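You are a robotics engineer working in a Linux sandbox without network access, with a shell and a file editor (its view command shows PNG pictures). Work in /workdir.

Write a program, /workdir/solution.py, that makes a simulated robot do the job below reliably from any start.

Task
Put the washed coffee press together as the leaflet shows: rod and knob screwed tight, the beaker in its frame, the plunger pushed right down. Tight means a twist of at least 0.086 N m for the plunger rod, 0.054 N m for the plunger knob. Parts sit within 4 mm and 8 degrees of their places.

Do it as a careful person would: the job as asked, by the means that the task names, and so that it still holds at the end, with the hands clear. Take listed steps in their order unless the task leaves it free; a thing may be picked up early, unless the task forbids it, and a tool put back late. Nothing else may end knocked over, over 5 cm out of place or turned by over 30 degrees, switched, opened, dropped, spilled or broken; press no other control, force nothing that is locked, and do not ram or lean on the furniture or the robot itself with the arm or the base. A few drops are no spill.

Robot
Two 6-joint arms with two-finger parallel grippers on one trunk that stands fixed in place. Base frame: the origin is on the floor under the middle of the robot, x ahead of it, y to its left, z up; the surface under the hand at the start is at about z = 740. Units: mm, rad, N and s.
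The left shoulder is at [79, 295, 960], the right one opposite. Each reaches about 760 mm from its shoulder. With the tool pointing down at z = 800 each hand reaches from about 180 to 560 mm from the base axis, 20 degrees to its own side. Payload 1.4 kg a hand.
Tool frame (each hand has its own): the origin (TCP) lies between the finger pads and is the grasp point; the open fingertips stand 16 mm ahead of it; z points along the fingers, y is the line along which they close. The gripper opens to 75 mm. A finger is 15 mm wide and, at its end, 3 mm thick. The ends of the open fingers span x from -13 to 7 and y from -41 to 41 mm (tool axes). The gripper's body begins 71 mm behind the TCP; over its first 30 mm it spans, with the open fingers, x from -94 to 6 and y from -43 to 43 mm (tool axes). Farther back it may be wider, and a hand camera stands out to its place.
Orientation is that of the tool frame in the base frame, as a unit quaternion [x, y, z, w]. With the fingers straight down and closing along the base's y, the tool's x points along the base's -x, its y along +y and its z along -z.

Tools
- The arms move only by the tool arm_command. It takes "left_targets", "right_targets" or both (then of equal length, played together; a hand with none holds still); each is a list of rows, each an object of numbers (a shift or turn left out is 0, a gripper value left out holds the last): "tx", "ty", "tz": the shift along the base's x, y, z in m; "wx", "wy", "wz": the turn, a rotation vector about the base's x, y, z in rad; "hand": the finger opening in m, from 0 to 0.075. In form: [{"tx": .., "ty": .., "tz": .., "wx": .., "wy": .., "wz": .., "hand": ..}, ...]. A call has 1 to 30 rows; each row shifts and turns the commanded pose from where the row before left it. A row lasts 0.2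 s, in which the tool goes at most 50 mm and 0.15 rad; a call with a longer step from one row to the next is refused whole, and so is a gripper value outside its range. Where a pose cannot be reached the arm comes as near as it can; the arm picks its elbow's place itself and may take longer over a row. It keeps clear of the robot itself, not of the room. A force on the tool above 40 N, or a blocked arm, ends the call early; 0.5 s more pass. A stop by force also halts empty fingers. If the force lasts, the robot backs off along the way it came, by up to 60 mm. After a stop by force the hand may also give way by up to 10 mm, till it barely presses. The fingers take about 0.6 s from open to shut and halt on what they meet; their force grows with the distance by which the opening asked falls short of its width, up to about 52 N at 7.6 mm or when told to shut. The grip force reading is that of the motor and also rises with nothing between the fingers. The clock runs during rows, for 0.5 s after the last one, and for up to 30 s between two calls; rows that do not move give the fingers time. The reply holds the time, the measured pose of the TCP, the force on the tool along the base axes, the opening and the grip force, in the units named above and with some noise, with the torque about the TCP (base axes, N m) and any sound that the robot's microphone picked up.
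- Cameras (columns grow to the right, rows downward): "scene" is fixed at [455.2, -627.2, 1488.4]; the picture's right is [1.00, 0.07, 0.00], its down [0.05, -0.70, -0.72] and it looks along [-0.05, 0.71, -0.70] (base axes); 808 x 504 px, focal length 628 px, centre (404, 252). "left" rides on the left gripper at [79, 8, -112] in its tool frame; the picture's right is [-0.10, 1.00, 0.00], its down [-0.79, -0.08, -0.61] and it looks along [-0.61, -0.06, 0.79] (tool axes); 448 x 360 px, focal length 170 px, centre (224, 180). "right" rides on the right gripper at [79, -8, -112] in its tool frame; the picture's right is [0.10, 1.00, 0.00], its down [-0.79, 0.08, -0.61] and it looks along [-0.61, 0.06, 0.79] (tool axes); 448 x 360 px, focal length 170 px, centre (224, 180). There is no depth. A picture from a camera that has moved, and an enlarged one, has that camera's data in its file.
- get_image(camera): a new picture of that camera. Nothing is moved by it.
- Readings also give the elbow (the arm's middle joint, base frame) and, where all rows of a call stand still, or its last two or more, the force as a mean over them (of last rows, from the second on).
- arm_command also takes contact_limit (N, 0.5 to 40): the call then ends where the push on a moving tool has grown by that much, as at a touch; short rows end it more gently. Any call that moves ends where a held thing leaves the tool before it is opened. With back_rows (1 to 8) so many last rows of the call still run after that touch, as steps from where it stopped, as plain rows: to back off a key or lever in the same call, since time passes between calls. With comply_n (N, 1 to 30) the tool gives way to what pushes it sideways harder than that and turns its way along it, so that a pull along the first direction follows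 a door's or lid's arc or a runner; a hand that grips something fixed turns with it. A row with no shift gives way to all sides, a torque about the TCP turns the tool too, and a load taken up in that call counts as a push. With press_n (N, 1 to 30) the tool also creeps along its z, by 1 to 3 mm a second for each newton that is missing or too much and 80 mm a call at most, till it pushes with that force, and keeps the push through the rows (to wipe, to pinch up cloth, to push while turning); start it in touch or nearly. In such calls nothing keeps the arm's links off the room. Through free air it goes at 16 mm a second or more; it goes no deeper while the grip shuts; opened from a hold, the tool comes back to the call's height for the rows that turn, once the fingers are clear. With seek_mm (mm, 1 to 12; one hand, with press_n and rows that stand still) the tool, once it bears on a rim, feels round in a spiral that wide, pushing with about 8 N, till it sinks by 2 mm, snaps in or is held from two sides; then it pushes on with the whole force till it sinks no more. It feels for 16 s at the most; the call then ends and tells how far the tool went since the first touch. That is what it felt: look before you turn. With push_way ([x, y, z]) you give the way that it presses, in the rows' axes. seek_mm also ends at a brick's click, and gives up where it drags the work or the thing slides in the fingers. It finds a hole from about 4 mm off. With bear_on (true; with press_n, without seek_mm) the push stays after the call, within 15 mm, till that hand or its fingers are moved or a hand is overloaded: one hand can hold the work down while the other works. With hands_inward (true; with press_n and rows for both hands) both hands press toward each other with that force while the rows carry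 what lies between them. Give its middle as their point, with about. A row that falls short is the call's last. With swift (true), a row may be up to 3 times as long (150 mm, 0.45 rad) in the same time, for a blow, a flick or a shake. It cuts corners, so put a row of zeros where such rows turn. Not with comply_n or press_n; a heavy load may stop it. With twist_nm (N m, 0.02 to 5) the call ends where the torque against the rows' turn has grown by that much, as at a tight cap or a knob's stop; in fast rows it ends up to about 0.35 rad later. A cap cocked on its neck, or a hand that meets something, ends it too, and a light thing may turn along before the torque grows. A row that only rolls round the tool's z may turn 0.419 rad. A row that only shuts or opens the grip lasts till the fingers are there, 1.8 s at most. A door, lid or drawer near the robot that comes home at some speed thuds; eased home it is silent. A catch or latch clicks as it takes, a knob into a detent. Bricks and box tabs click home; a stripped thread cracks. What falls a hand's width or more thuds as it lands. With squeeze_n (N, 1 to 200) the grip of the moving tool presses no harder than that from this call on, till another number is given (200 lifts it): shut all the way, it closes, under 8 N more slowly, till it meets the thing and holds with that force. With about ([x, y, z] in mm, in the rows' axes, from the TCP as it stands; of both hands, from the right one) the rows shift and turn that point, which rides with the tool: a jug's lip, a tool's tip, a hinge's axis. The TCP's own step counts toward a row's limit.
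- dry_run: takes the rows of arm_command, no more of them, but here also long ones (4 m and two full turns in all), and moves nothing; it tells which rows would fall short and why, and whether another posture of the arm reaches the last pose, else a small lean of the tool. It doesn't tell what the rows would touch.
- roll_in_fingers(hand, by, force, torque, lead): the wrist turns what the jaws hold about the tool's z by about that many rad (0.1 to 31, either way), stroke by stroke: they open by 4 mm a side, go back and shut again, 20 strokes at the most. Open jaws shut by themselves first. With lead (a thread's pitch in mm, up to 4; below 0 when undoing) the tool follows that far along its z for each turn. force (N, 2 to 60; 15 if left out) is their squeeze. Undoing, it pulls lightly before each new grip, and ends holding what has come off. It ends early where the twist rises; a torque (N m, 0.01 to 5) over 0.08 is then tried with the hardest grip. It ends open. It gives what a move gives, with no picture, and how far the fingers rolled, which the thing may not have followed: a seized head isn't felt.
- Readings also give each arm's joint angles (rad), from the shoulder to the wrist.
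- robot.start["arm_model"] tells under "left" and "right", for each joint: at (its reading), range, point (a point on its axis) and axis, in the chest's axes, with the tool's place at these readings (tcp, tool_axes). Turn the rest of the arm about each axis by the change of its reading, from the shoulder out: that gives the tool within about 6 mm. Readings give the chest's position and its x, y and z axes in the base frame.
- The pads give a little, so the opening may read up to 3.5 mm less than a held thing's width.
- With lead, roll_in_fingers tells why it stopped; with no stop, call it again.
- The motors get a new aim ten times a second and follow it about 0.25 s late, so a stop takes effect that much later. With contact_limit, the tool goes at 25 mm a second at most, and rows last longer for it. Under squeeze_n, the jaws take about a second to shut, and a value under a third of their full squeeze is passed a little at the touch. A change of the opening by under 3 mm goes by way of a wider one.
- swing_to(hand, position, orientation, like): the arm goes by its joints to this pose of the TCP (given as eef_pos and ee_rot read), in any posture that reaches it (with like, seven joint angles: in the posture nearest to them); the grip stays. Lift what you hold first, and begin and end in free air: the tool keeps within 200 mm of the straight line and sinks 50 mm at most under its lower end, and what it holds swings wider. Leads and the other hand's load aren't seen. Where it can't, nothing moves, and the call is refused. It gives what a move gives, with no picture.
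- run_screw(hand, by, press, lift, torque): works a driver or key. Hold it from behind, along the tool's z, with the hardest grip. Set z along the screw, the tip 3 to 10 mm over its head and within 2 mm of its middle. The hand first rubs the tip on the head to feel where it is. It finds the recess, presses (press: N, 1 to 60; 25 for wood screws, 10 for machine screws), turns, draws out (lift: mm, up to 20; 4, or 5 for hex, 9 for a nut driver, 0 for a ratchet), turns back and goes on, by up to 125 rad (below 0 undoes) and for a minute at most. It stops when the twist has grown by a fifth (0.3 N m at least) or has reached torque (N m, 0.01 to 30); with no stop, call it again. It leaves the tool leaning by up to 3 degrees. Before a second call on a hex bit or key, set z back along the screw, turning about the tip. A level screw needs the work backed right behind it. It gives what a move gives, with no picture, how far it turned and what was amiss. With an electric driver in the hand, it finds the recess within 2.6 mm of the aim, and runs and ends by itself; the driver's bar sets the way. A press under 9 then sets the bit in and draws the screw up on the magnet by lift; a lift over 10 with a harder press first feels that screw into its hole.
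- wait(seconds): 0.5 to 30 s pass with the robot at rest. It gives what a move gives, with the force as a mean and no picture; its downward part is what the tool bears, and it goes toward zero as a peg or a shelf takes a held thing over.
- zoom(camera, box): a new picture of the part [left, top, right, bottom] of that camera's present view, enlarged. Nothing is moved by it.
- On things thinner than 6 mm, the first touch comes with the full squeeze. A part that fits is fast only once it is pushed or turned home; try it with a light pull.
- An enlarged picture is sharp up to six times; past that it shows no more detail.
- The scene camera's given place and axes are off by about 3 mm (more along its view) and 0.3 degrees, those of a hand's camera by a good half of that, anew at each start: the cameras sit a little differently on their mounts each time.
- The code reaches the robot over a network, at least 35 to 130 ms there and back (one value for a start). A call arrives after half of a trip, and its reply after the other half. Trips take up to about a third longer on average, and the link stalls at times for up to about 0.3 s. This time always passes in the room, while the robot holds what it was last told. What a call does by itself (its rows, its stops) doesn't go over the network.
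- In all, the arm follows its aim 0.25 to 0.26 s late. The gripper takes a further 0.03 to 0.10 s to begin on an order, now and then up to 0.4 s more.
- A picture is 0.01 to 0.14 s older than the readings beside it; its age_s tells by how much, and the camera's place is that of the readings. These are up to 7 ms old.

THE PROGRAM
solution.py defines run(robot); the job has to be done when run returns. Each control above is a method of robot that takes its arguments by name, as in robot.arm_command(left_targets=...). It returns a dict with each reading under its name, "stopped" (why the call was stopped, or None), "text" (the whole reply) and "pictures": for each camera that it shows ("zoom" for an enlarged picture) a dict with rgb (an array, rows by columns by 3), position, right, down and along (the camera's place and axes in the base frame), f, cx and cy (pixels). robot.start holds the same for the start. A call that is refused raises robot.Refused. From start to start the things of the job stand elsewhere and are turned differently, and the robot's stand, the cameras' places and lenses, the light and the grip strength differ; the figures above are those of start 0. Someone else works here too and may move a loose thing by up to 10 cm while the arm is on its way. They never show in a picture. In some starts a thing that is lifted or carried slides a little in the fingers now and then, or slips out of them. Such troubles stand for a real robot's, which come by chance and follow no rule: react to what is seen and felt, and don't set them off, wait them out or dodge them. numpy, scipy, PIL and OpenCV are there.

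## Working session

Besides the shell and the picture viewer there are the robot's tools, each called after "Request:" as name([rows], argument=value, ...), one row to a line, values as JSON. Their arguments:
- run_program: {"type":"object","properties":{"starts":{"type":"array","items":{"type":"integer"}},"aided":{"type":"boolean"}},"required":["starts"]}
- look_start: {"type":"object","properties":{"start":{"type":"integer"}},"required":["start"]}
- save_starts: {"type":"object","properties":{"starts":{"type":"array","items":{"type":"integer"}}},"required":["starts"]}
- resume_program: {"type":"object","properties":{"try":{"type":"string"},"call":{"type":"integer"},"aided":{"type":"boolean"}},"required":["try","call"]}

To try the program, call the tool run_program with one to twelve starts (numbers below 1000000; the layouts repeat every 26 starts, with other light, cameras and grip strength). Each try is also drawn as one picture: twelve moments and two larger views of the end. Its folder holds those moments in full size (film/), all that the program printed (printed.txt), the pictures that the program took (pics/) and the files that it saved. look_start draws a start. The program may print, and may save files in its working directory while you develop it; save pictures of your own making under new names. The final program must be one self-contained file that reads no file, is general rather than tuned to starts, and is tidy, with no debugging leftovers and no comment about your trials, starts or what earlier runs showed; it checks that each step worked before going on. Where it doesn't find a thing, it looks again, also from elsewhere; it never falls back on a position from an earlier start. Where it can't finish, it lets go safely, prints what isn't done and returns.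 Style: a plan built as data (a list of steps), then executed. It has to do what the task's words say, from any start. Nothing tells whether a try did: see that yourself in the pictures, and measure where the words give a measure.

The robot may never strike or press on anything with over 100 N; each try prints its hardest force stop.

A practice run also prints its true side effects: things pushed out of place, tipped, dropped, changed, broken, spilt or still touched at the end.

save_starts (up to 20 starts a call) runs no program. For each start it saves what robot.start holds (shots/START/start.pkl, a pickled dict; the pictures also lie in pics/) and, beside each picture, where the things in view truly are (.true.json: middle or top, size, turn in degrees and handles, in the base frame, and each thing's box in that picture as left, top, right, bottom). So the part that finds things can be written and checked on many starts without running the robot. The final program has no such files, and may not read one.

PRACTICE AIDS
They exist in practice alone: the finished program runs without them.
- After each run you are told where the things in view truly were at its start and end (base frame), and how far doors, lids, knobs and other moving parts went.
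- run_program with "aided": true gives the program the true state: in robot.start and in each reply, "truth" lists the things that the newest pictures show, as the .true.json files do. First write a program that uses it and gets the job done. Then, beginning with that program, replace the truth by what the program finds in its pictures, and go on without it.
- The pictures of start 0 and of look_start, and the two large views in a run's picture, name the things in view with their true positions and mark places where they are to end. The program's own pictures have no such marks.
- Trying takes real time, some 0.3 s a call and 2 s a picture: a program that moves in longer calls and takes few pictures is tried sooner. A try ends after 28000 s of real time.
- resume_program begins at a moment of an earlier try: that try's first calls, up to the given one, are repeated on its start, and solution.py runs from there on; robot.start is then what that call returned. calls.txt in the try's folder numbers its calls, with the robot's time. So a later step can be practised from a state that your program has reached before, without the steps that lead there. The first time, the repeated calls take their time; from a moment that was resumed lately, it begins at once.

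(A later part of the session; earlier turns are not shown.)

```bash
cd /workdir; cat src/a_geometry.py src/b_shapes.py src/c_vision.py
```

```text
"""Puts a coffee press together with two soft arms, guided by their hand cameras.

Lengths are in mm, angles in rad, forces in N. PLAN, at the end of the file, lists the steps.
"""
from collections import namedtuple
from contextlib import suppress
from dataclasses import dataclass
from itertools import islice, product

import cv2
import numpy as np
from numpy.linalg import inv, norm
from scipy.spatial.transform import Rotation

TABLE = 740.0
X, Y, Z = np.eye(3)


class Trouble(Exception):
    """A step did not work out."""


# ---------------------------------------------------------------- geometry

def turn(vector):
    return cv2.Rodrigues(np.asarray(vector, float))[0]


def rotvec(matrix):
    return Rotation.from_matrix(matrix).as_rotvec()


def frame(position, rotation=np.eye(3)):
    pose = np.eye(4)
    pose[:3, :3], pose[:3, 3] = rotation, position
    return pose


def apply(pose, points):
    return np.asarray(points, float) @ pose[:3, :3].T + pose[:3, 3]


def unit(vector):
    return vector / np.maximum(norm(vector, axis=-1, keepdims=True), 1e-12)


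def difference(a, b):
    """Shift and turn that take pose b to pose a."""
    return np.r_[a[:3, 3] - b[:3, 3], rotvec(a[:3, :3] @ b[:3, :3].T)]


def moved(pose, step):
    return frame(pose[:3, 3] + step[:3], turn(step[3:]) @ pose[:3, :3])


def spun(pose, centre, vector):
    """The pose turned by a rotation vector about a point."""
    return frame(centre, turn(vector)) @ frame(-centre) @ pose


def lean_between(a, b):
    """The rotation vector that takes direction a to direction b."""
    axis = np.cross(a, b)
    return unit(axis) * np.arctan2(norm(axis), a @ b)


def pointing(position, yaw, tilt):
    """Tool pose with the fingers leaning by tilt from straight down, towards the heading yaw."""
    return frame(position, turn(Z * yaw) @ turn(Y * (np.pi - tilt)))


def heading(tool):
    return np.arctan2(-tool[0, 1], tool[1, 1])


def camera_pose(picture):
    axes = np.array([picture["right"], picture["down"], picture["along"]]).T
    return frame(picture["position"], Rotation.from_matrix(axes).as_matrix())


# ---------------------------------------------------------------- arm kinematics

AXES = np.array([Z, Y, Y, Y, X, Z])
LINKS = np.array([[20, 0, 0], [0, 0, 264], [-60, 0, 245], [0, 0, 73.5], [0, 0, 0], [44, 0, 166.6]])
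LOWEST = np.array([-2.2, -1.2, 0.5, -1.45, -1.3, -1.95])
HIGHEST = np.array([2.2, 1.9, 2.9, 1.45, 1.3, 1.95])
MASSES = np.array([1.4, 1.0, 0.45, 0.4, 0.7])


class Posture:
    """An arm's links at given joint angles."""

    def __init__(self, base, angles):
        self.frames = []
        rotation, point = np.eye(3), base
        for axis, link, angle in zip(AXES, LINKS, angles):
            rotation = rotation @ turn(axis * angle)
            self.frames.append(frame(point, rotation))
            point = point + rotation @ link
        self.frames = np.array(self.frames)
        self.tool = frame(point, rotation)
        self.points = self.frames[:, :3, 3]
        self.axes = np.einsum("nij,nj->ni", self.frames[:, :3, :3], AXES)

    def jacobian(self, point):
        return np.vstack([np.cross(self.axes, point - self.points).T, self.axes.T])

    def weight(self):
        """The torque of the arm's own weight about each joint, in N m."""
        centres = np.vstack([(self.points[1:] + self.points[[2, 3, 4, 5, 5]])[:4] / 2, apply(self.tool, [-38, 0, -100])])
        levers = centres[None] - self.points[:, None]
        torques = np.einsum("jmk,jk->jm", np.cross(levers, -Z), self.axes) * MASSES * 0.00981
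        return np.triu(torques, -1).sum(1)


def solve(base, tool):
    """The joint angles that give a tool pose, or None out of reach."""
    wrist = apply(tool, -LINKS[5]) - base
    swing = np.arctan2(wrist[1], wrist[0])
    axes = turn(-Z * swing) @ tool[:3, :3]
    pitch = np.arctan2(axes[0, 2], axes[2, 2]) % (2 * np.pi)
    out = np.hypot(*wrist[:2]) - LINKS[0, 0] - LINKS[3, 2] * np.sin(pitch)
    up = wrist[2] - LINKS[3, 2] * np.cos(pitch)
    upper, fore = norm(LINKS[1:3], axis=1)
    cosine = (out ** 2 + up ** 2 - upper ** 2 - fore ** 2) / (2 * upper * fore)
    if abs(cosine) > 1:
        return None
    bend = np.arccos(cosine)
    shoulder = np.arctan2(out, up) - np.arctan2(fore * np.sin(bend), upper + fore * cosine)
    elbow = bend - np.arctan2(LINKS[2, 0], LINKS[2, 2])
    return np.array([swing, shoulder, elbow, pitch - shoulder - elbow,
                     -np.arcsin(axes[1, 2]), np.arctan2(axes[1, 0], axes[1, 1])])


# ---------------------------------------------------------------- the parts

@dataclass
class Shape:
    """A round part, with heights from its foot.

    rings (radius, height) and walls (radius, from, to) are its visible edges; solids (inner radius,
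    outer radius, from, to) hide what lies behind them; marks (height, inner radius, outer radius,
    look, poor share, good share) tell it from other things; rest is its foot's height over the table,
    quality the share of its edges that a picture usually shows.
    """
    radius: float
    height: float
    rest: float = 0.0
    mass: float = 0.02
    quality: float = 0.65
    rings: tuple = ()
    walls: tuple = ()
    solids: tuple = ()
    ball: tuple = ()
    holes: tuple = ()
    marks: tuple = ()


SHAPES = {
    "cross plate": Shape(
        29, 18, rings=((29, 1.8), (29, 0), (24.9, 1.8), (24.9, 0), (9.1, 1.8), (3, 18)), walls=((4, 4, 16.5),),
        solids=((24.9, 29, 0, 1.8), (0, 4, 0, 17)),
        marks=((2, 25.5, 28.3, "grey", .25, .75), (2, 34, 40, "wood", .5, .95), (2, 13, 20, "wood", .25, .6),
               (4, 0, 6, "grey", .3, .8))),
    "mesh disc": Shape(
        30, 1, rest=18, mass=0.01, quality=0.8, rings=((30.1, 0.8), (4.25, 0.8)), solids=((4.25, 30, -2.4, 0.8),),
        marks=((1, 14, 22, "grey", .75, .95), (1, 22, 27, "grey", .6, .95), (1, 35, 41, "wood", .5, .95),
               (1, 6, 20, "lit", .55, .85), (1, 0, 2.5, "wood", -.3, .3))),
    "spring plate": Shape(
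        29.5, 4, rest=18, quality=0.6, rings=((9, 3.8), (4.25, 3.8), (28.8, 2.5)), holes=(8, 18, 4.3, 2.3),
        solids=((4.25, 28, 0, 2.3), (4.25, 9, 0, 3.8)),
        marks=((3, 7, 11, "grey", .5, .9), (3, 24, 27, "grey", .4, .8), (3, 16, 20, "wood", .05, .25),
               (3, 35, 41, "wood", .5, .95))),
    "rod": Shape(
        8, 148, rest=8, mass=0.04, quality=0.48, rings=((8, 0), (8, 16), (3, 139), (2, 148)),
        walls=((8, 1, 15), (3, 26, 137), (2.5, 140, 147)), solids=((0, 8, 0, 16), (0, 3, 16, 139), (0, 2.5, 139, 147.5)),
        marks=((17, 0, 6, "grey", .2, .8), (8, 12, 17, "wood", .5, .9), (16, 8, 8, "rim", .1, .6),
               (145, 0, 2, "grey", .1, .7))),
    "lid": Shape(
        35.5, 38, mass=0.04, quality=0.6, rings=((35.5, 13), (29.5, 0.3), (9.2, 36.6)), walls=((9.2, 26, 36),),
        solids=((3.4, 9.2, 20, 36.6), (28, 29.5, 0.3, 13), (3.4, 35.5, 12.5, 13), (3.4, 33.6, 11.8, 13.6),
                (3.4, 28, 13, 18), (3.4, 18, 18, 23)),
        marks=((17, 15, 30, "grey", .45, .8), (13, 41, 47, "wood", .45, .9), (33, 0, 7, "dark", .4, .85),
               (17, 18, 30, "lit", .5, .9))),
    "knob": Shape(
        13.3, 25, mass=0.01, quality=0.73, ball=(13.2, 12), solids=((0, 11, 5, 19), (0, 7, 1, 23)),
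        marks=((12, 0, 10, "dark", .5, .9), (12, 0, 10, "grey", .3, .7), (12, 20, 27, "wood", .6, .95),
               (12, 20, 27, "lit", .6, .95))),
    "frame": Shape(
        37, 73, quality=0.68, rings=((36.8, 73), (34.2, 55.5), (36.8, 5.5)), solids=((34.2, 35, 55.5, 72),),
        marks=((6, 0, 30, "grey", .2, .6), (73, 36.8, 36.8, "rim", .1, .6), (5.5, 36.8, 36.8, "rim", .05, .5))),
    "beaker": Shape(
        33, 118.5, mass=0.1, quality=0.62, rings=((33.1, 118.4), (31.7, 118.6), (32.6, 1)), walls=((33, 5, 112),),
        solids=((31.6, 32.3, 0, 117.5),), marks=((118.5, 32.3, 32.3, "rim", .1, .7),)),
}


def hidden_by_solids(solids, points, eye, margin):
    """Which points have one of the solids, grown by margin, between them and the eye."""
    if not len(solids):
        return np.zeros(len(points), bool)
    inner, outer, low, high = np.array(solids, float).T[:, :, None]
    ray = eye - points
    rise = np.where(abs(ray[:, 2]) < 1e-6, 1e-6, ray[:, 2])
    ends = np.array([(low - margin - points[:, 2]) / rise, (high + margin - points[:, 2]) / rise])
    first, last = np.clip(ends.min(0), 0, 1), np.clip(ends.max(0), 0, 1)
    nearest = np.clip(-(points * ray)[:, :2].sum(1) / np.maximum((ray[:, :2] ** 2).sum(1), 1e-9), first, last)
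    radii = norm(points[:, :2] + np.array([first, last, nearest])[..., None] * ray[:, :2], axis=-1)
    return ((last > first) & (radii[2] < outer + margin) & (radii[:2].max(0) > inner - margin)).any(0)


def hidden_by_hand(opening, points, eye):
    """Which points, in the tool's frame, lie behind the fingers or the gripper's body."""
    half = opening / 2
    blocks = [[(0, 0, 1, 18), (0, 0, -1, 70), (1, 0, 0, 8), (-1, 0, 1.1, 25), (0, -side, 0, 1 - half),
               (0, side, .36, half + 10.5)] for side in (1, -1)]
    blocks.append([(0, 0, 1, -56), (0, 0, -1, 200), (1, 0, 0, 6), (-1, 0, 0, 96), (0, 1, 0, 48), (0, -1, 0, 48)])
    blocks = np.array(blocks)
    room = blocks[..., 3:] - blocks[..., :3] @ points.T
    rate = blocks[..., :3] @ (eye - points).T
    limit = room / np.where(abs(rate) < 1e-9, 1e-9, rate)
    first, last = np.where(rate < 0, limit, 0).max(1), np.where(rate >= 0, limit, 1).min(1)
    return (np.minimum(last, 1) > np.maximum(first, 0)).any(0)


# ---------------------------------------------------------------- reading pictures

Fit = namedtuple("Fit", "pose covariance quality points weights")


def warmth(rgb):
    """Red over blue: high on wood, low on steel, and the same in shadow."""
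    smooth = cv2.GaussianBlur(rgb.astype(np.float32), (0, 0), 0.8) + 8
    return np.log(smooth[..., 0] / smooth[..., 2])


def wood_tone(rgb):
    """Warmth and brightness of the table's wood in a camera's picture."""
    values = warmth(rgb)
    wood = (values > 0.3) & (values < 0.9)
    if wood.mean() < 0.01:
        return 0.55, 120.0
    tone = np.percentile(values[wood], 70)
    return tone, np.median(rgb.mean(2)[wood & (abs(values - tone) < 0.06)])


def grain(image):
    """The cosine and sine of twice the direction across the edges at each pixel; small where there is no edge."""
    dx, dy = cv2.Sobel(image, -1, 1, 0) / 8, cv2.Sobel(image, -1, 0, 1) / 8
    xx, yy, xy = (cv2.GaussianBlur(p.sum(2), (0, 0), 0.8) for p in (dx * dx, dy * dy, dx * dy))
    return np.array([xx - yy, 2 * xy]) / (xx + yy + 0.035 ** 2)


class View:
    """A picture, and the pose from which it is believed to be taken."""

    def __init__(self, picture, pose, tone):
        wood, light = tone
        self.pose, self.focal = pose, picture["f"]
        self.centre = np.array([picture["cx"], picture["cy"]]) - 0.5
        self.rgb = picture["rgb"]
        smooth = cv2.GaussianBlur(self.rgb.astype(np.float32), (0, 0), 0.6)
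        bright, cool = smooth.mean(2) / light, wood - warmth(self.rgb)
        self.grey = np.clip((cool - 0.08) / 0.3, 0, 1)
        self.dark = np.clip((0.62 - bright) / 0.2, 0, 1)
        self.colour = np.dstack([bright, 2 * (smooth[..., 0] - np.exp(wood - 0.5) * smooth[..., 2]) / light])
        self.rough = np.dstack([0.3 * np.minimum(bright, 1.2), np.clip(cool / 0.5, 0, 1)])
        self.inside = np.ones(bright.shape)

    @property
    def eye(self):
        return self.pose[:3, 3]

    def project(self, points):
        local = (np.asarray(points, float) - self.eye) @ self.pose[:3, :3]
        return self.centre + self.focal * local[..., :2] / np.maximum(local[..., 2:], 1)

    @staticmethod
    def sample(image, pixels):
        pixels = pixels.astype(np.float32)
        return cv2.remap(image.astype(np.float32), pixels[..., 0], pixels[..., 1], cv2.INTER_LINEAR)

    def likeness(self, shape, foot, xs, ys):
        """How well an upright shape's marks match, for each place on a grid."""
        step, result = xs[1] - xs[0], 1.0
        for height, inner, outer, look, poor, good in shape.marks:
            pixels = self.project(np.stack(np.broadcast_arrays(xs[None], ys[:, None], foot + height), -1))
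            inside = self.sample(self.inside, pixels)
            span = np.arange(-int(outer / step) - 2, int(outer / step) + 3) * step
            radius, angle = np.hypot(span, span[:, None]), np.arctan2(span[:, None], span)
            ring = np.clip(1 + np.minimum(radius - inner, outer - radius) / step, 0, 1)

            def mean(image, weight=1.0):
                kernel = (ring * weight / ring.sum()).astype(np.float32)
                return cv2.filter2D(image, -1, kernel, borderType=cv2.BORDER_CONSTANT)

            if look == "rim":
                cosine, sine = grain(self.sample(self.colour, pixels)) * cv2.erode(inside, np.ones((5, 5)))
                share = mean(cosine, np.cos(2 * angle)) + mean(sine, np.sin(2 * angle))
            else:
                mask = self.sample(self.grey if look in ("grey", "wood") else self.dark, pixels)
                share = mean((1 - mask if look in ("wood", "lit") else mask) * inside)
            share = (share / np.maximum(mean(inside), 0.75) - poor) / (good - poor)
            result = result * np.clip(np.minimum(share, 0.9 + 0.1 * share), 0, None)
        return result ** (1 / len(shape.marks))

    def candidates(self, shape, foot, low, high, count):
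        """The best places, with their likeness, for an upright shape within a rectangle."""
        step, pad = 1.5, 34
        xs, ys = (np.arange(a - pad * step, b + pad * step, step) for a, b in zip(low, high))
        score = cv2.GaussianBlur(self.likeness(shape, foot, xs, ys).astype(np.float32), (0, 0), 0.7)
        score, xs, ys = score[pad:-pad, pad:-pad], xs[pad:-pad], ys[pad:-pad]
        for _ in range(count):
            row, column = np.unravel_index(score.argmax(), score.shape)
            if score[row, column] < 0.45:
                return
            yield float(score[row, column]), np.array([xs[column], ys[row], foot])
            score[np.hypot(xs - xs[column], ys[:, None] - ys[row]) < 20] = 0

    def outline(self, stack, pose, hidden):
        """Points and directions, in its own frame, along the edges that a stack of shapes turns to the eye."""
        eye, points, tangents, solids = apply(inv(pose), self.eye), [], [], []

        def circle(centre, radius, u=X, v=Y):
            angle = np.linspace(0, 2 * np.pi, int(14 + 2.4 * radius), endpoint=False)[:, None]
            points.append(centre + radius * (np.cos(angle) * u + np.sin(angle) * v))
            tangents.append(np.cos(angle) * v - np.sin(angle) * u)

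        for shape, foot in stack:
            solids += [(a, b, foot + low, foot + high) for a, b, low, high in shape.solids]
            for radius, height in shape.rings:
                circle(Z * (foot + height), radius)
            for (radius, low, high), side in product(shape.walls, (1, -1)):
                angle = np.arctan2(eye[1], eye[0]) + side * np.arccos(min(1, radius / np.hypot(*eye[:2])))
                heights = foot + np.linspace(low, high, int(4 + (high - low) / 2.5))[:, None]
                points.append([radius * np.cos(angle), radius * np.sin(angle), 0] + heights * Z)
                tangents.append(0 * heights + Z)
            if shape.ball:
                radius, centre = shape.ball[0], Z * (foot + shape.ball[1])
                ray = eye - centre
                sine, across = radius / norm(ray), unit(np.cross(ray, [0.01, 0, 1]))
                for u in (across, np.cross(unit(ray), across)):
                    circle(centre + ray * sine ** 2, radius * np.sqrt(1 - sine ** 2), u, np.cross(unit(ray), u))
            if shape.holes:
                count, pitch, radius, height = shape.holes
                angles = np.linspace(0, 2 * np.pi, 96, endpoint=False)
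                tracks = apply(pose, [np.c_[out * np.cos(angles), out * np.sin(angles), 0 * angles + foot + height]
                                      for out in pitch + radius * np.array([0, -1.4, 1.3])])
                middle, inner, outer = self.sample(self.colour, self.project(tracks))
                odd = np.minimum(norm(middle - inner, axis=1), norm(middle - outer, axis=1))
                phase = np.angle(np.exp(1j * count * angles) @ (odd * ~hidden(tracks[0], self.eye)))
                for angle in (phase + 2 * np.pi * np.arange(count)) / count:
                    circle(np.array([pitch * np.cos(angle), pitch * np.sin(angle), foot + height]), radius)
        points, tangents = np.vstack(points), np.vstack(tangents)
        free = ~hidden_by_solids(solids, points, eye, -0.1)
        return points[free], tangents[free]

    def shifts(self, stack, pose, deviation, hidden, count):
        """The shifts across the view, of about that deviation, that best lay a stack's outline on edges."""
        points, tangents = self.outline(stack, pose, hidden)
        points, tangents = apply(pose, points), tangents @ pose[:3, :3].T
        seen = ~hidden(points, self.eye)
        if seen.sum() < 12:
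            return
        points, tangents = points[seen], tangents[seen]
        step = np.median((points - self.eye) @ self.pose[:3, 2]) / self.focal
        scale = min(1, 1.3 * step)
        image = grain(cv2.resize(self.colour, None, fx=scale, fy=scale, interpolation=cv2.INTER_AREA))
        along = unit(self.project(points + 0.1 * tangents) - self.project(points)) @ [1j, 1]
        reach = int(np.clip(3 * deviation, 4, 30) * scale / step)
        grid = np.mgrid[-reach:reach + 1, -reach:reach + 1].reshape(2, -1).T
        pixels = (self.project(points) + 0.5) * scale - 0.5 + grid[:, None]
        score = self.sample(image[0], pixels) @ (along ** 2).real - self.sample(image[1], pixels) @ (along ** 2).imag
        grid = grid * step / scale
        score = score / len(points) - 0.01 * (norm(grid, axis=1) / deviation) ** 2
        for _ in range(count):
            best = grid[score.argmax()]
            yield self.pose[:3, :2] @ best
            score[norm(grid - best, axis=1) < 2.5] = -np.inf

    def edges(self, points, tangents, reach, image):
        """For each outline point: its normal in the picture, the distance to the nearest edge, and a weight."""
        pixels = self.project(points)
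        along = unit(self.project(points + 0.1 * tangents) - pixels)
        normal = along[:, ::-1] * [1, -1]
        step = max(0.5, reach / 4)
        offsets = np.arange(-12, 13) * step
        line = pixels[:, None] + offsets[:, None] * normal[:, None]
        profile = sum(self.sample(image, line + k * along[:, None]) for k in (-1.2, 0, 1.2)) / 3
        slope = norm(profile[:, 2:] - profile[:, :-2], axis=2)
        usual = max(0.04, 0.4 * np.percentile(slope.max(1), 70))
        before, here, after = slope[:, :-2], slope[:, 1:-1], slope[:, 2:]
        distance = offsets[2:-2] + step / 2 * (before - after) / np.minimum(before - 2 * here + after, -1e-9)
        peak = (here > before) & (here >= after)
        weight = peak * here ** 2 / (here ** 2 + usual ** 2) * np.exp(-0.5 * np.minimum(abs(distance) / reach, 9) ** 2)
        best = np.arange(len(points)), weight.argmax(1)
        return normal, np.where(peak[best], distance[best], 0), weight[best]

    def fit(self, stack, start, spread, reach, hidden):
        """Moves a stack's pose, within the covariance spread, till its outline lies on the picture's edges.

        Edges are sought reach mm from the outline at first; hidden tells which points other things cover.
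        """
        pose, prior = start, inv(spread)
        for index, span in enumerate(np.r_[reach, np.geomspace(reach, 0.2, int(4 + 2.5 * np.log(reach / 0.2))), 0.2]):
            if index % 3 == 0:
                local, directions = self.outline(stack, pose, hidden)
                pixels = self.project(apply(pose, local))
                seen = ((pixels > 4) & (pixels < np.array(self.inside.shape[::-1]) - 5)).all(1)
                total = (len(local) + seen.sum()) / 2
                seen &= ~hidden(apply(pose, local), self.eye)
                local, directions = local[seen], directions[seen]
                if len(local) < max(12, 0.15 * total):
                    return None
            points = apply(pose, local)
            ahead = (points - self.eye) @ self.pose[:3, :3]
            width = max(0.7, span * self.focal / max(np.median(ahead[:, 2]), 1))
            normal, error, weight = self.edges(points, directions @ pose[:3, :3].T, width,
                                               self.rough if span > 1.5 else self.colour)
            gradient = np.c_[normal, -(normal * ahead[:, :2]).sum(1) / ahead[:, 2]] * self.focal / ahead[:, 2:]
            gradient = gradient @ self.pose[:3, :3].T
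            jacobian = np.c_[gradient, np.cross(points - pose[:3, 3], gradient)] / width
            information = jacobian.T @ (jacobian * weight[:, None])
            pull = jacobian.T @ (weight * error / width)
            last, pose = pose, moved(pose, np.linalg.solve(information + prior, pull - prior @ difference(pose, start)))
        covariance = inv(information / 4 + np.diag(1 / np.square([40, 40, 40, .5, .5, .5])))
        quality = weight.sum() / max(len(weight), 0.35 * total)
        return Fit(moved(last, covariance @ pull / 4), covariance, quality, points, weight)
```

```bash
cd /workdir; cat src/d_belief.py src/e_arm.py
```

```text
# ---------------------------------------------------------------- what the robot believes

class Belief:
    """One Kalman filter over the errors of both arms and the poses of all things."""

    def __init__(self):
        self.mean, self.covariance = np.zeros(0), np.zeros((0, 0))

    def add(self, deviation, mean=0.0):
        index = slice(len(self.mean), len(self.mean) + len(deviation))
        self.mean = np.pad(self.mean, (0, len(deviation)))
        self.covariance = np.pad(self.covariance, (0, len(deviation)))
        self.reset(index, mean, deviation)
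        return index

    def reset(self, index, mean, deviation, like=None):
        """Sets a block anew; like is the Jacobian of what it is derived from."""
        rows = np.zeros_like(self.covariance[index]) if like is None else like @ self.covariance
        self.mean[index], self.covariance[index], self.covariance[:, index] = mean, rows, rows.T
        self.covariance[index, index] = 0 if like is None else rows @ like.T
        self.loosen(index, deviation)

    def loosen(self, index, deviation):
        self.covariance[index, index] += np.diag(np.square(deviation))

    def fade(self, index, keep, deviation):
        self.mean[index] *= keep
        self.covariance[index] *= keep
        self.covariance[:, index] *= keep
        self.loosen(index, np.sqrt(1 - keep ** 2) * np.asarray(deviation))

    def surprise(self, model, noise):
        """How many deviations a measurement lies from what is expected."""
        residual, jacobian = model()
        return np.sqrt(residual @ np.linalg.solve(jacobian @ self.covariance @ jacobian.T + noise, residual))

    def update(self, model, noise):
        """Takes in a measurement; model gives its residual and Jacobian at the present mean."""
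        prior = self.mean
        for _ in range(3):
            residual, jacobian = model()
            gain = np.linalg.solve(jacobian @ self.covariance @ jacobian.T + noise, jacobian @ self.covariance).T
            self.mean = prior + gain @ (residual + jacobian @ (self.mean - prior))
        rest = np.eye(len(prior)) - gain @ jacobian
        self.covariance = rest @ self.covariance @ rest.T + gain @ noise @ gain.T


def spread(across, up, lean):
    """Deviations of a pose."""
    return np.array([across, across, up, lean, lean, lean])


class Thing:
    """A part, or a stack of parts on one axis, that stands in the room or rides in a hand."""

    def __init__(self, belief, name):
        self.belief, self.name, self.shape = belief, name, SHAPES[name]
        self.parts = {name: 0.0}
        self.index, self.axes = belief.add(np.ones(6)), np.eye(3)
        self.holder, self.known, self.merit = None, False, 0.0
        self.rest, self.fallen, self.handle = self.shape.rest, False, None
        self.base, self.level = None, 0.0

    @property
    def stack(self):
        return [(SHAPES[name], foot) for name, foot in self.parts.items()]

    @property
    def face(self):
        """The widest shape, by which the thing is recognised, and the height of its foot."""
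        return max(self.stack, key=lambda entry: entry[0].radius)

    @property
    def local(self):
        """The pose in the frame of the hand that holds it, else in the room."""
        state = self.belief.mean[self.index]
        return frame(state[:3], turn(state[3:]) @ self.axes)

    @property
    def pose(self):
        return self.holder.tool @ self.local if self.holder else self.local

    @property
    def foot(self):
        return self.pose[:3, 3]

    @property
    def axis(self):
        return self.pose[:3, 2]

    @property
    def height(self):
        return max(foot + shape.height for shape, foot in self.stack)

    def point(self, height):
        return self.foot + self.axis * height

    def put(self, local, deviation, holder=None, like=None):
        self.axes, self.holder, self.known = local[:3, :3], holder, True
        self.belief.reset(self.index, np.r_[local[:3, 3], 0, 0, 0], deviation, like)

    def stand(self, place, deviation, guide=None):
        """Takes it to stand upright on its support, about at a place that is known from the thing guide."""
        like = guide and guide.jacobian() * spread(1, 0, 0)[:, None]
        up, lean = (3 + self.rest, 0.04) if self.fallen else (0.2, 0.003)
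        self.put(frame([*place[:2], TABLE + self.rest]), spread(deviation, up, lean), like=like)

    def mount(self, base, level, doubt):
        """Takes it to sit on the axis of a standing thing, about at a level, and to be measured on its own."""
        base.parts = {name: foot for name, foot in base.parts.items() if name not in self.parts}
        self.put(base.pose @ frame(Z * level), spread(0.25, doubt, 0.01), like=base.jacobian())
        self.base, self.level = base, level

    def merge(self, level):
        """Makes it a part of the thing that it sits on."""
        self.base.parts.update({name: level + foot for name, foot in self.parts.items()})
        self.known, self.level = False, level

    def jacobian(self):
        result = self.holder.jacobian(self.foot) if self.holder else np.zeros((6, len(self.belief.mean)))
        result[:, self.index] = np.kron(np.eye(2), self.holder.tool[:3, :3] if self.holder else np.eye(3))
        return result

    def columns(self):
        """Upright cylinders (x, y, radius, top) that enclose it."""
        return [(*self.foot[:2], shape.radius, self.foot[2] + foot + shape.height) for shape, foot in self.stack]

    def handle_columns(self):
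        """Upright cylinders that enclose the frame's handle, or every place where it may be."""
        ends = [(0, 84)] if self.handle is None else [(self.handle * out, 9) for out in (48, 60, 73)]
        return [(*(self.foot + offset)[:2], radius, self.foot[2] + 108) for offset, radius in ends if self.name == "frame"]

    def balls(self):
        """Balls (x, y, z, radius), in its own frame, that roughly cover it."""
        result = []
        for shape, foot in self.stack:
            rim = [] if shape.radius < 15 else np.arange(8) * np.pi / 4
            for height in np.linspace(0, shape.height, int(1.5 + shape.height / 25)):
                result.append((0, 0, foot + height, min(shape.radius, 8)))
                result += [(shape.radius * np.cos(a) * .85, shape.radius * np.sin(a) * .85, foot + height, 6) for a in rim]
        return np.array(result)


# ---------------------------------------------------------------- moving an arm

OPEN = 75.0
STIFFNESS = np.array([80, 80, 80, 10, 10, 10])
PLAY = np.array([2.5, 2, 2, 2.5, 2.5, 4]) / 1000
LINK_BALLS = ((1, 0, 0, 100, 45), (1, 0, 0, 180, 45), (1, 0, 0, 264, 55), (2, -60, 0, 60, 45), (2, -60, 0, 130, 36),
              (2, -60, 0, 190, 36), (2, -60, 0, 245, 38), (3, -65, 0, 73, 44), (4, 0, 0, 0, 38))
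HAND_BALLS = ((-44, 0, -125, 35), (-15, 24, -86, 27), (-15, -24, -86, 27), (-72, 24, -86, 27), (-72, -24, -86, 27),
              (30, 0, -135, 14), (58, 0, -132, 14), (84, 0, -124, 25))
FINGER_BALLS = ((0, 2, 11, 6), (-4, 4, 0, 10), (-10, 7, -17, 15), (-13, 11, -38, 18), (-38, 11, -36, 18),
                (-14, 13, -56, 18), (-45, 13, -56, 18), (-74, 13, -56, 18))


class Arm:
    """One arm: where its tool truly is, and how to move it in spite of soft, sticking joints."""

    def __init__(self, robot, side, belief):
        self.robot, self.side, self.belief = robot, side, belief
        self.outward = 1 if side == "left" else -1
        self.base = np.array(robot.start["chest position"]) + [60, 300 * self.outward, 0.2]
        self.home = solve(self.base, pointing([290, 300 * self.outward, 1030], 0, 0.35))
        self.offset = belief.add(np.full(6, 0.03))
        self.gain = belief.add(np.full(6, 0.015))
        self.sag = belief.add([1e-5, 0.002, 0.002, 0.008, 0.008, 1e-5], [0, 0.001, 0.001, 0.008, 0.008, 0])
        self.play = belief.add(PLAY)
        self.mount = belief.add(spread(1.8, 1.8, 0.003))
        self.drag = np.array([[8, 17, 15, 19, 19, 16], [-7, -17, -23, -20, -18, -16]]) / 1000
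        self.kick = np.array([[14, 27, 22, 21, 20, 20], [14, 32, 28, 21, 20, 20]]) / 1000
        self.held, self.angles = None, None
        self.take(robot.start)
        self.aim = self.angles
        picture = robot.start["pictures"][side]
        self.lens = inv(Posture(self.base, self.angles).tool) @ camera_pose(picture)
        self.focal, self.size = picture["f"], np.array(picture["rgb"].shape[1::-1])
        self.tone = wood_tone(picture["rgb"])

    def take(self, reply):
        """Takes the readings of a reply; the tool's position refines the rounded joint angles."""
        angles = np.delete(reply[self.side + "_joint angles"], 2) - [0, 0, 0, 0, np.pi / 2, 0]
        angles = angles * np.where([1, 0, 0, 0, 1, 1], -self.outward, 1)
        posture = Posture(self.base, angles)
        jacobian = posture.jacobian(posture.tool[:3, 3])[:3]
        miss = reply[self.side + "_eef_pos"] - posture.tool[:3, 3]
        self.note(angles + np.linalg.solve(jacobian.T @ jacobian + 300 ** 2 * np.eye(6), jacobian.T @ miss))
        self.opening, self.twist = reply[self.side + "_opening"], reply[self.side + "_moment"][2]
        self.support = reply[self.side + "_wrist_force"][2]

    def note(self, angles):
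        if self.angles is not None:
            travel = abs(angles - self.angles).max()
            self.belief.fade(self.play, np.exp(-travel / 0.1 - 0.05 * min(1, travel / 0.005)), PLAY)
        self.angles, self.torque = angles, Posture(self.base, angles).weight()

    # ---- the true pose

    def terms(self, angles, torque):
        """The errors of the joint readings: each is a block of the belief times a factor."""
        return (self.offset, 1), (self.play, 1), (self.gain, angles - [0, .4, 1.6, .8, 0, 0]), (self.sag, torque)

    def error(self, angles, torque):
        return sum(self.belief.mean[index] * factor for index, factor in self.terms(angles, torque))

    @property
    def true_angles(self):
        return self.angles + self.error(self.angles, self.torque)

    @property
    def posture(self):
        return Posture(self.base, self.true_angles)

    @property
    def tool(self):
        return self.posture.tool

    @property
    def eye(self):
        return self.tool @ moved(self.lens, self.belief.mean[self.mount])

    def jacobian(self, point, of_camera=False):
        """How a point on the hand, or one fixed to its camera, moves with the belief."""
        result, posture = np.zeros((6, len(self.belief.mean))), self.posture
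        for index, factor in self.terms(self.angles, self.torque):
            result[:, index] = posture.jacobian(point) * factor
        if of_camera:
            axes = posture.tool[:3, :3]
            result[:, self.mount] = np.block([[axes, np.cross(axes.T, point - self.eye[:3, 3]).T], [0 * axes, axes]])
        return result

    def reading_for(self, true_angles):
        angles = true_angles - self.error(self.angles, self.torque)
        for _ in range(2):
            angles = true_angles - self.error(angles, Posture(self.base, angles).weight())
        return angles

    def solve(self, tool, margin=0.0):
        """True joint angles for a tool pose, or None where the joints cannot give it."""
        angles = solve(self.base, tool)
        if angles is None:
            return None
        reading = angles - self.belief.mean[self.offset]
        return angles if np.all((reading > LOWEST + margin) & (reading < HIGHEST - margin)) else None

    def balls(self, true_angles, opening):
        """Balls (x, y, z, radius) that cover the links and the hand, and others that cover the fingers."""
        posture = Posture(self.base, true_angles)
        links = [(*apply(posture.frames[link], centre), radius) for link, *centre, radius in LINK_BALLS]
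        hand, fingers = np.array(HAND_BALLS, float), np.array(FINGER_BALLS) + [0, opening / 2, 0, 0]
        fingers = np.vstack([fingers, fingers * [1, -1, 1, 1]])
        for balls in (hand, fingers):
            balls[:, :3] = apply(posture.tool, balls[:, :3])
        return np.vstack([links, hand]), fingers, posture.tool

    # ---- commands

    def command(self, rows, **options):
        reply = self.robot.arm_command(**{self.side + "_targets": rows}, **options)
        self.take(reply)
        if reply["stopped"]:
            self.aim = self.angles
            raise Trouble(f"the {self.side} arm {reply['stopped']}")

    def send(self, aims, swift=False):
        """Leads the motors through joint aims, a row or more for each."""
        rows, last = [], Posture(self.base, self.aim).tool
        for aim in aims:
            whole = difference(Posture(self.base, aim).tool, last)
            count = int(max(norm(whole[:3]) / 45, norm(whole[3:]) / 0.14) / (3 if swift else 1)) + 1
            for between in np.linspace(self.aim, aim, count + 1)[1:]:
                pose = Posture(self.base, between).tool
                step = difference(pose, last) / [1000, 1000, 1000, 1, 1, 1]
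                rows.append(dict(zip(("tx", "ty", "tz", "wx", "wy", "wz"), step.tolist())))
                last = pose
            self.aim = aim
        for first in range(0, len(rows), 30):
            self.command(rows[first:first + 30], swift=swift)

    def grip(self, opening, force=200):
        """Sets the fingers and waits for them."""
        self.command([{"hand": opening / 1000}] + [{"tx": 0.0}] * (0 if opening else 2), squeeze_n=force)

    def bearing(self, angles, push=0.0):
        """How far the aims must lie from the joints to bear the load and to push down with a force."""
        posture = Posture(self.base, angles)
        weight = 9.81 * sum(shape.mass for shape, _ in self.held.stack) if self.held else 0
        return posture.jacobian(posture.tool[:3, 3])[2] * (weight - push) / 1000 / STIFFNESS

    def rest(self, push=0.0):
        """Aims that leave the joints where they are."""
        return self.angles + self.drag.mean(0) + self.bearing(self.angles, push)

    def leads(self, path, push=0.0):
        """Aims for a path of true joint angles; each leads its joint by the friction that it has shown."""
        aims, last, lead = [], self.angles, self.drag.mean(0)
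        for angles, force in zip(map(self.reading_for, path), np.broadcast_to(push, len(path))):
            step, last = angles - last, angles
            lead = np.where(step > 2e-4, self.drag[0], np.where(step < -2e-4, self.drag[1], lead))
            aims.append(angles + lead + self.bearing(angles, force))
        return aims

    def follow(self, path, push=0.0, touch=False, swift=False):
        """Goes through true joint angles and comes to rest at the last.

        Unless it is meant to touch, it learns from what it fell short, or finds that something is in the way.
        """
        aims, end, run = self.leads(path, push), self.reading_for(path[-1]), np.zeros(6)
        for step in np.diff([self.true_angles, *path], axis=0):
            run = np.where(run * step < 0, 0, run) + step
        self.send(aims + [aims[-1]] * 2 + [end + self.drag.mean(0) + self.bearing(end, np.max(push))], swift)
        if touch:
            return
        if norm(difference(Posture(self.base, path[-1]).tool, self.tool)[:3]) > 18:
            raise Trouble(f"something is in the way of the {self.side} arm")
        miss = np.clip(end - self.angles, -0.02, 0.02) * (abs(run) > 0.015)
        self.drag += miss * (0.15 + 0.3 * np.array([run > 0, run < 0]))

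    def line(self, start, goal, pace=12.0):
        """True joint angles along the straight line between two tool poses, or None out of reach."""
        step = difference(goal, start)
        count = int(max(norm(step[:3]) / pace, norm(step[3:]) / 0.1)) + 2
        path = [self.solve(moved(start, step * share), -0.06) for share in np.linspace(0, 1, count + 1)[1:]]
        return None if any(angles is None for angles in path) else path

    def swing(self, tool, centre):
        """How far to the left of the way from the shoulder to centre a tool pose heads."""
        return (heading(tool) - np.arctan2(*(centre - self.base)[1::-1]) + np.pi) % (2 * np.pi) - np.pi

    def swung(self, tool, centre, swing):
        """A tool pose turned to a swing, about the upright through centre."""
        return spun(tool, centre, Z * (swing - self.swing(tool, centre)))

    def arc(self, tool, centre, *swings, pace=0.22):
        """True joint angles that take a tool pose from the present swing through others, as far as they reach."""
        ends = [self.swing(self.tool, centre), *swings]
        path = [self.solve(self.swung(tool, centre, swing), -0.06) for first, last in zip(ends, ends[1:])
                for swing in np.linspace(first, last, int(abs(last - first) / pace) + 3)[1:]]
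        return [angles for angles in path if angles is not None] or [self.true_angles]

    def glide(self, goal, pace=12.0, **options):
        path = self.line(self.tool, goal, pace)
        if path is None:
            raise Trouble(f"the {self.side} arm cannot reach its goal")
        self.follow(path, **options)

    def anchor(self):
        """Gives the aims anew as a pose, since rows only ever shift them."""
        self.aim = self.rest()
        pose = Posture(self.base, self.aim).tool
        self.take(self.robot.swing_to(hand=self.side, position=pose[:3, 3].tolist(),
                                      orientation=Rotation.from_matrix(pose[:3, :3]).as_quat().tolist()))

    def nudge(self, step):
        """Turns joints by a few mrad with one short pulse, and learns how hard they stick."""
        before, way = self.angles, np.sign(step) * (abs(step) > 3e-4)
        index = (way < 0).astype(int), np.arange(6)
        size = np.minimum(abs(step), 0.012)
        self.send([self.rest() + way * (self.kick[index] + size / 0.35), self.rest()])
        short = size - (self.angles - before) * way
        self.kick[index] += abs(way) * np.clip(1.5 * short, -0.005, 0.004)

    def trim(self, point, goal, free, tolerance):
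        """Brings a point of the hand onto the line through goal along free, chiefly with the wrist."""
        local, across = apply(inv(self.tool), point), np.eye(3) - np.outer(free, free) / (free @ free)
        for _ in range(6):
            point = apply(self.tool, local)
            miss = across @ (goal - point)
            if norm(miss) < tolerance:
                return
            ease = np.array([0, 0, .08, 1, 1, 0])
            jacobian = across @ self.posture.jacobian(point)[:3] * ease
            self.nudge(ease * np.linalg.solve(jacobian.T @ jacobian + np.eye(6), jacobian.T @ miss))

    def reach(self, goal, tolerance=1.5):
        """Glides to a tool pose and works off what the joints fell short."""
        for again in range(4):
            self.glide(goal)
            miss = goal[:3, 3] - self.tool[:3, 3]
            if abs(miss @ goal[:3, 2]) < tolerance and norm(miss) < 5:
                break
            if again and norm(miss) > 9:
                raise Trouble(f"the {self.side} arm falls short of its goal")
        self.trim(self.tool[:3, 3], goal[:3, 3], goal[:3, 2], tolerance / 2)

    def wiggle(self, centre, push):
        """Twists the tool to and fro about the upright through centre while it pushes down."""
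        now = self.swing(self.tool, centre)
        self.follow(self.arc(self.tool, centre, now + 0.3, now - 0.3, now, pace=0.11), push, touch=True)
```

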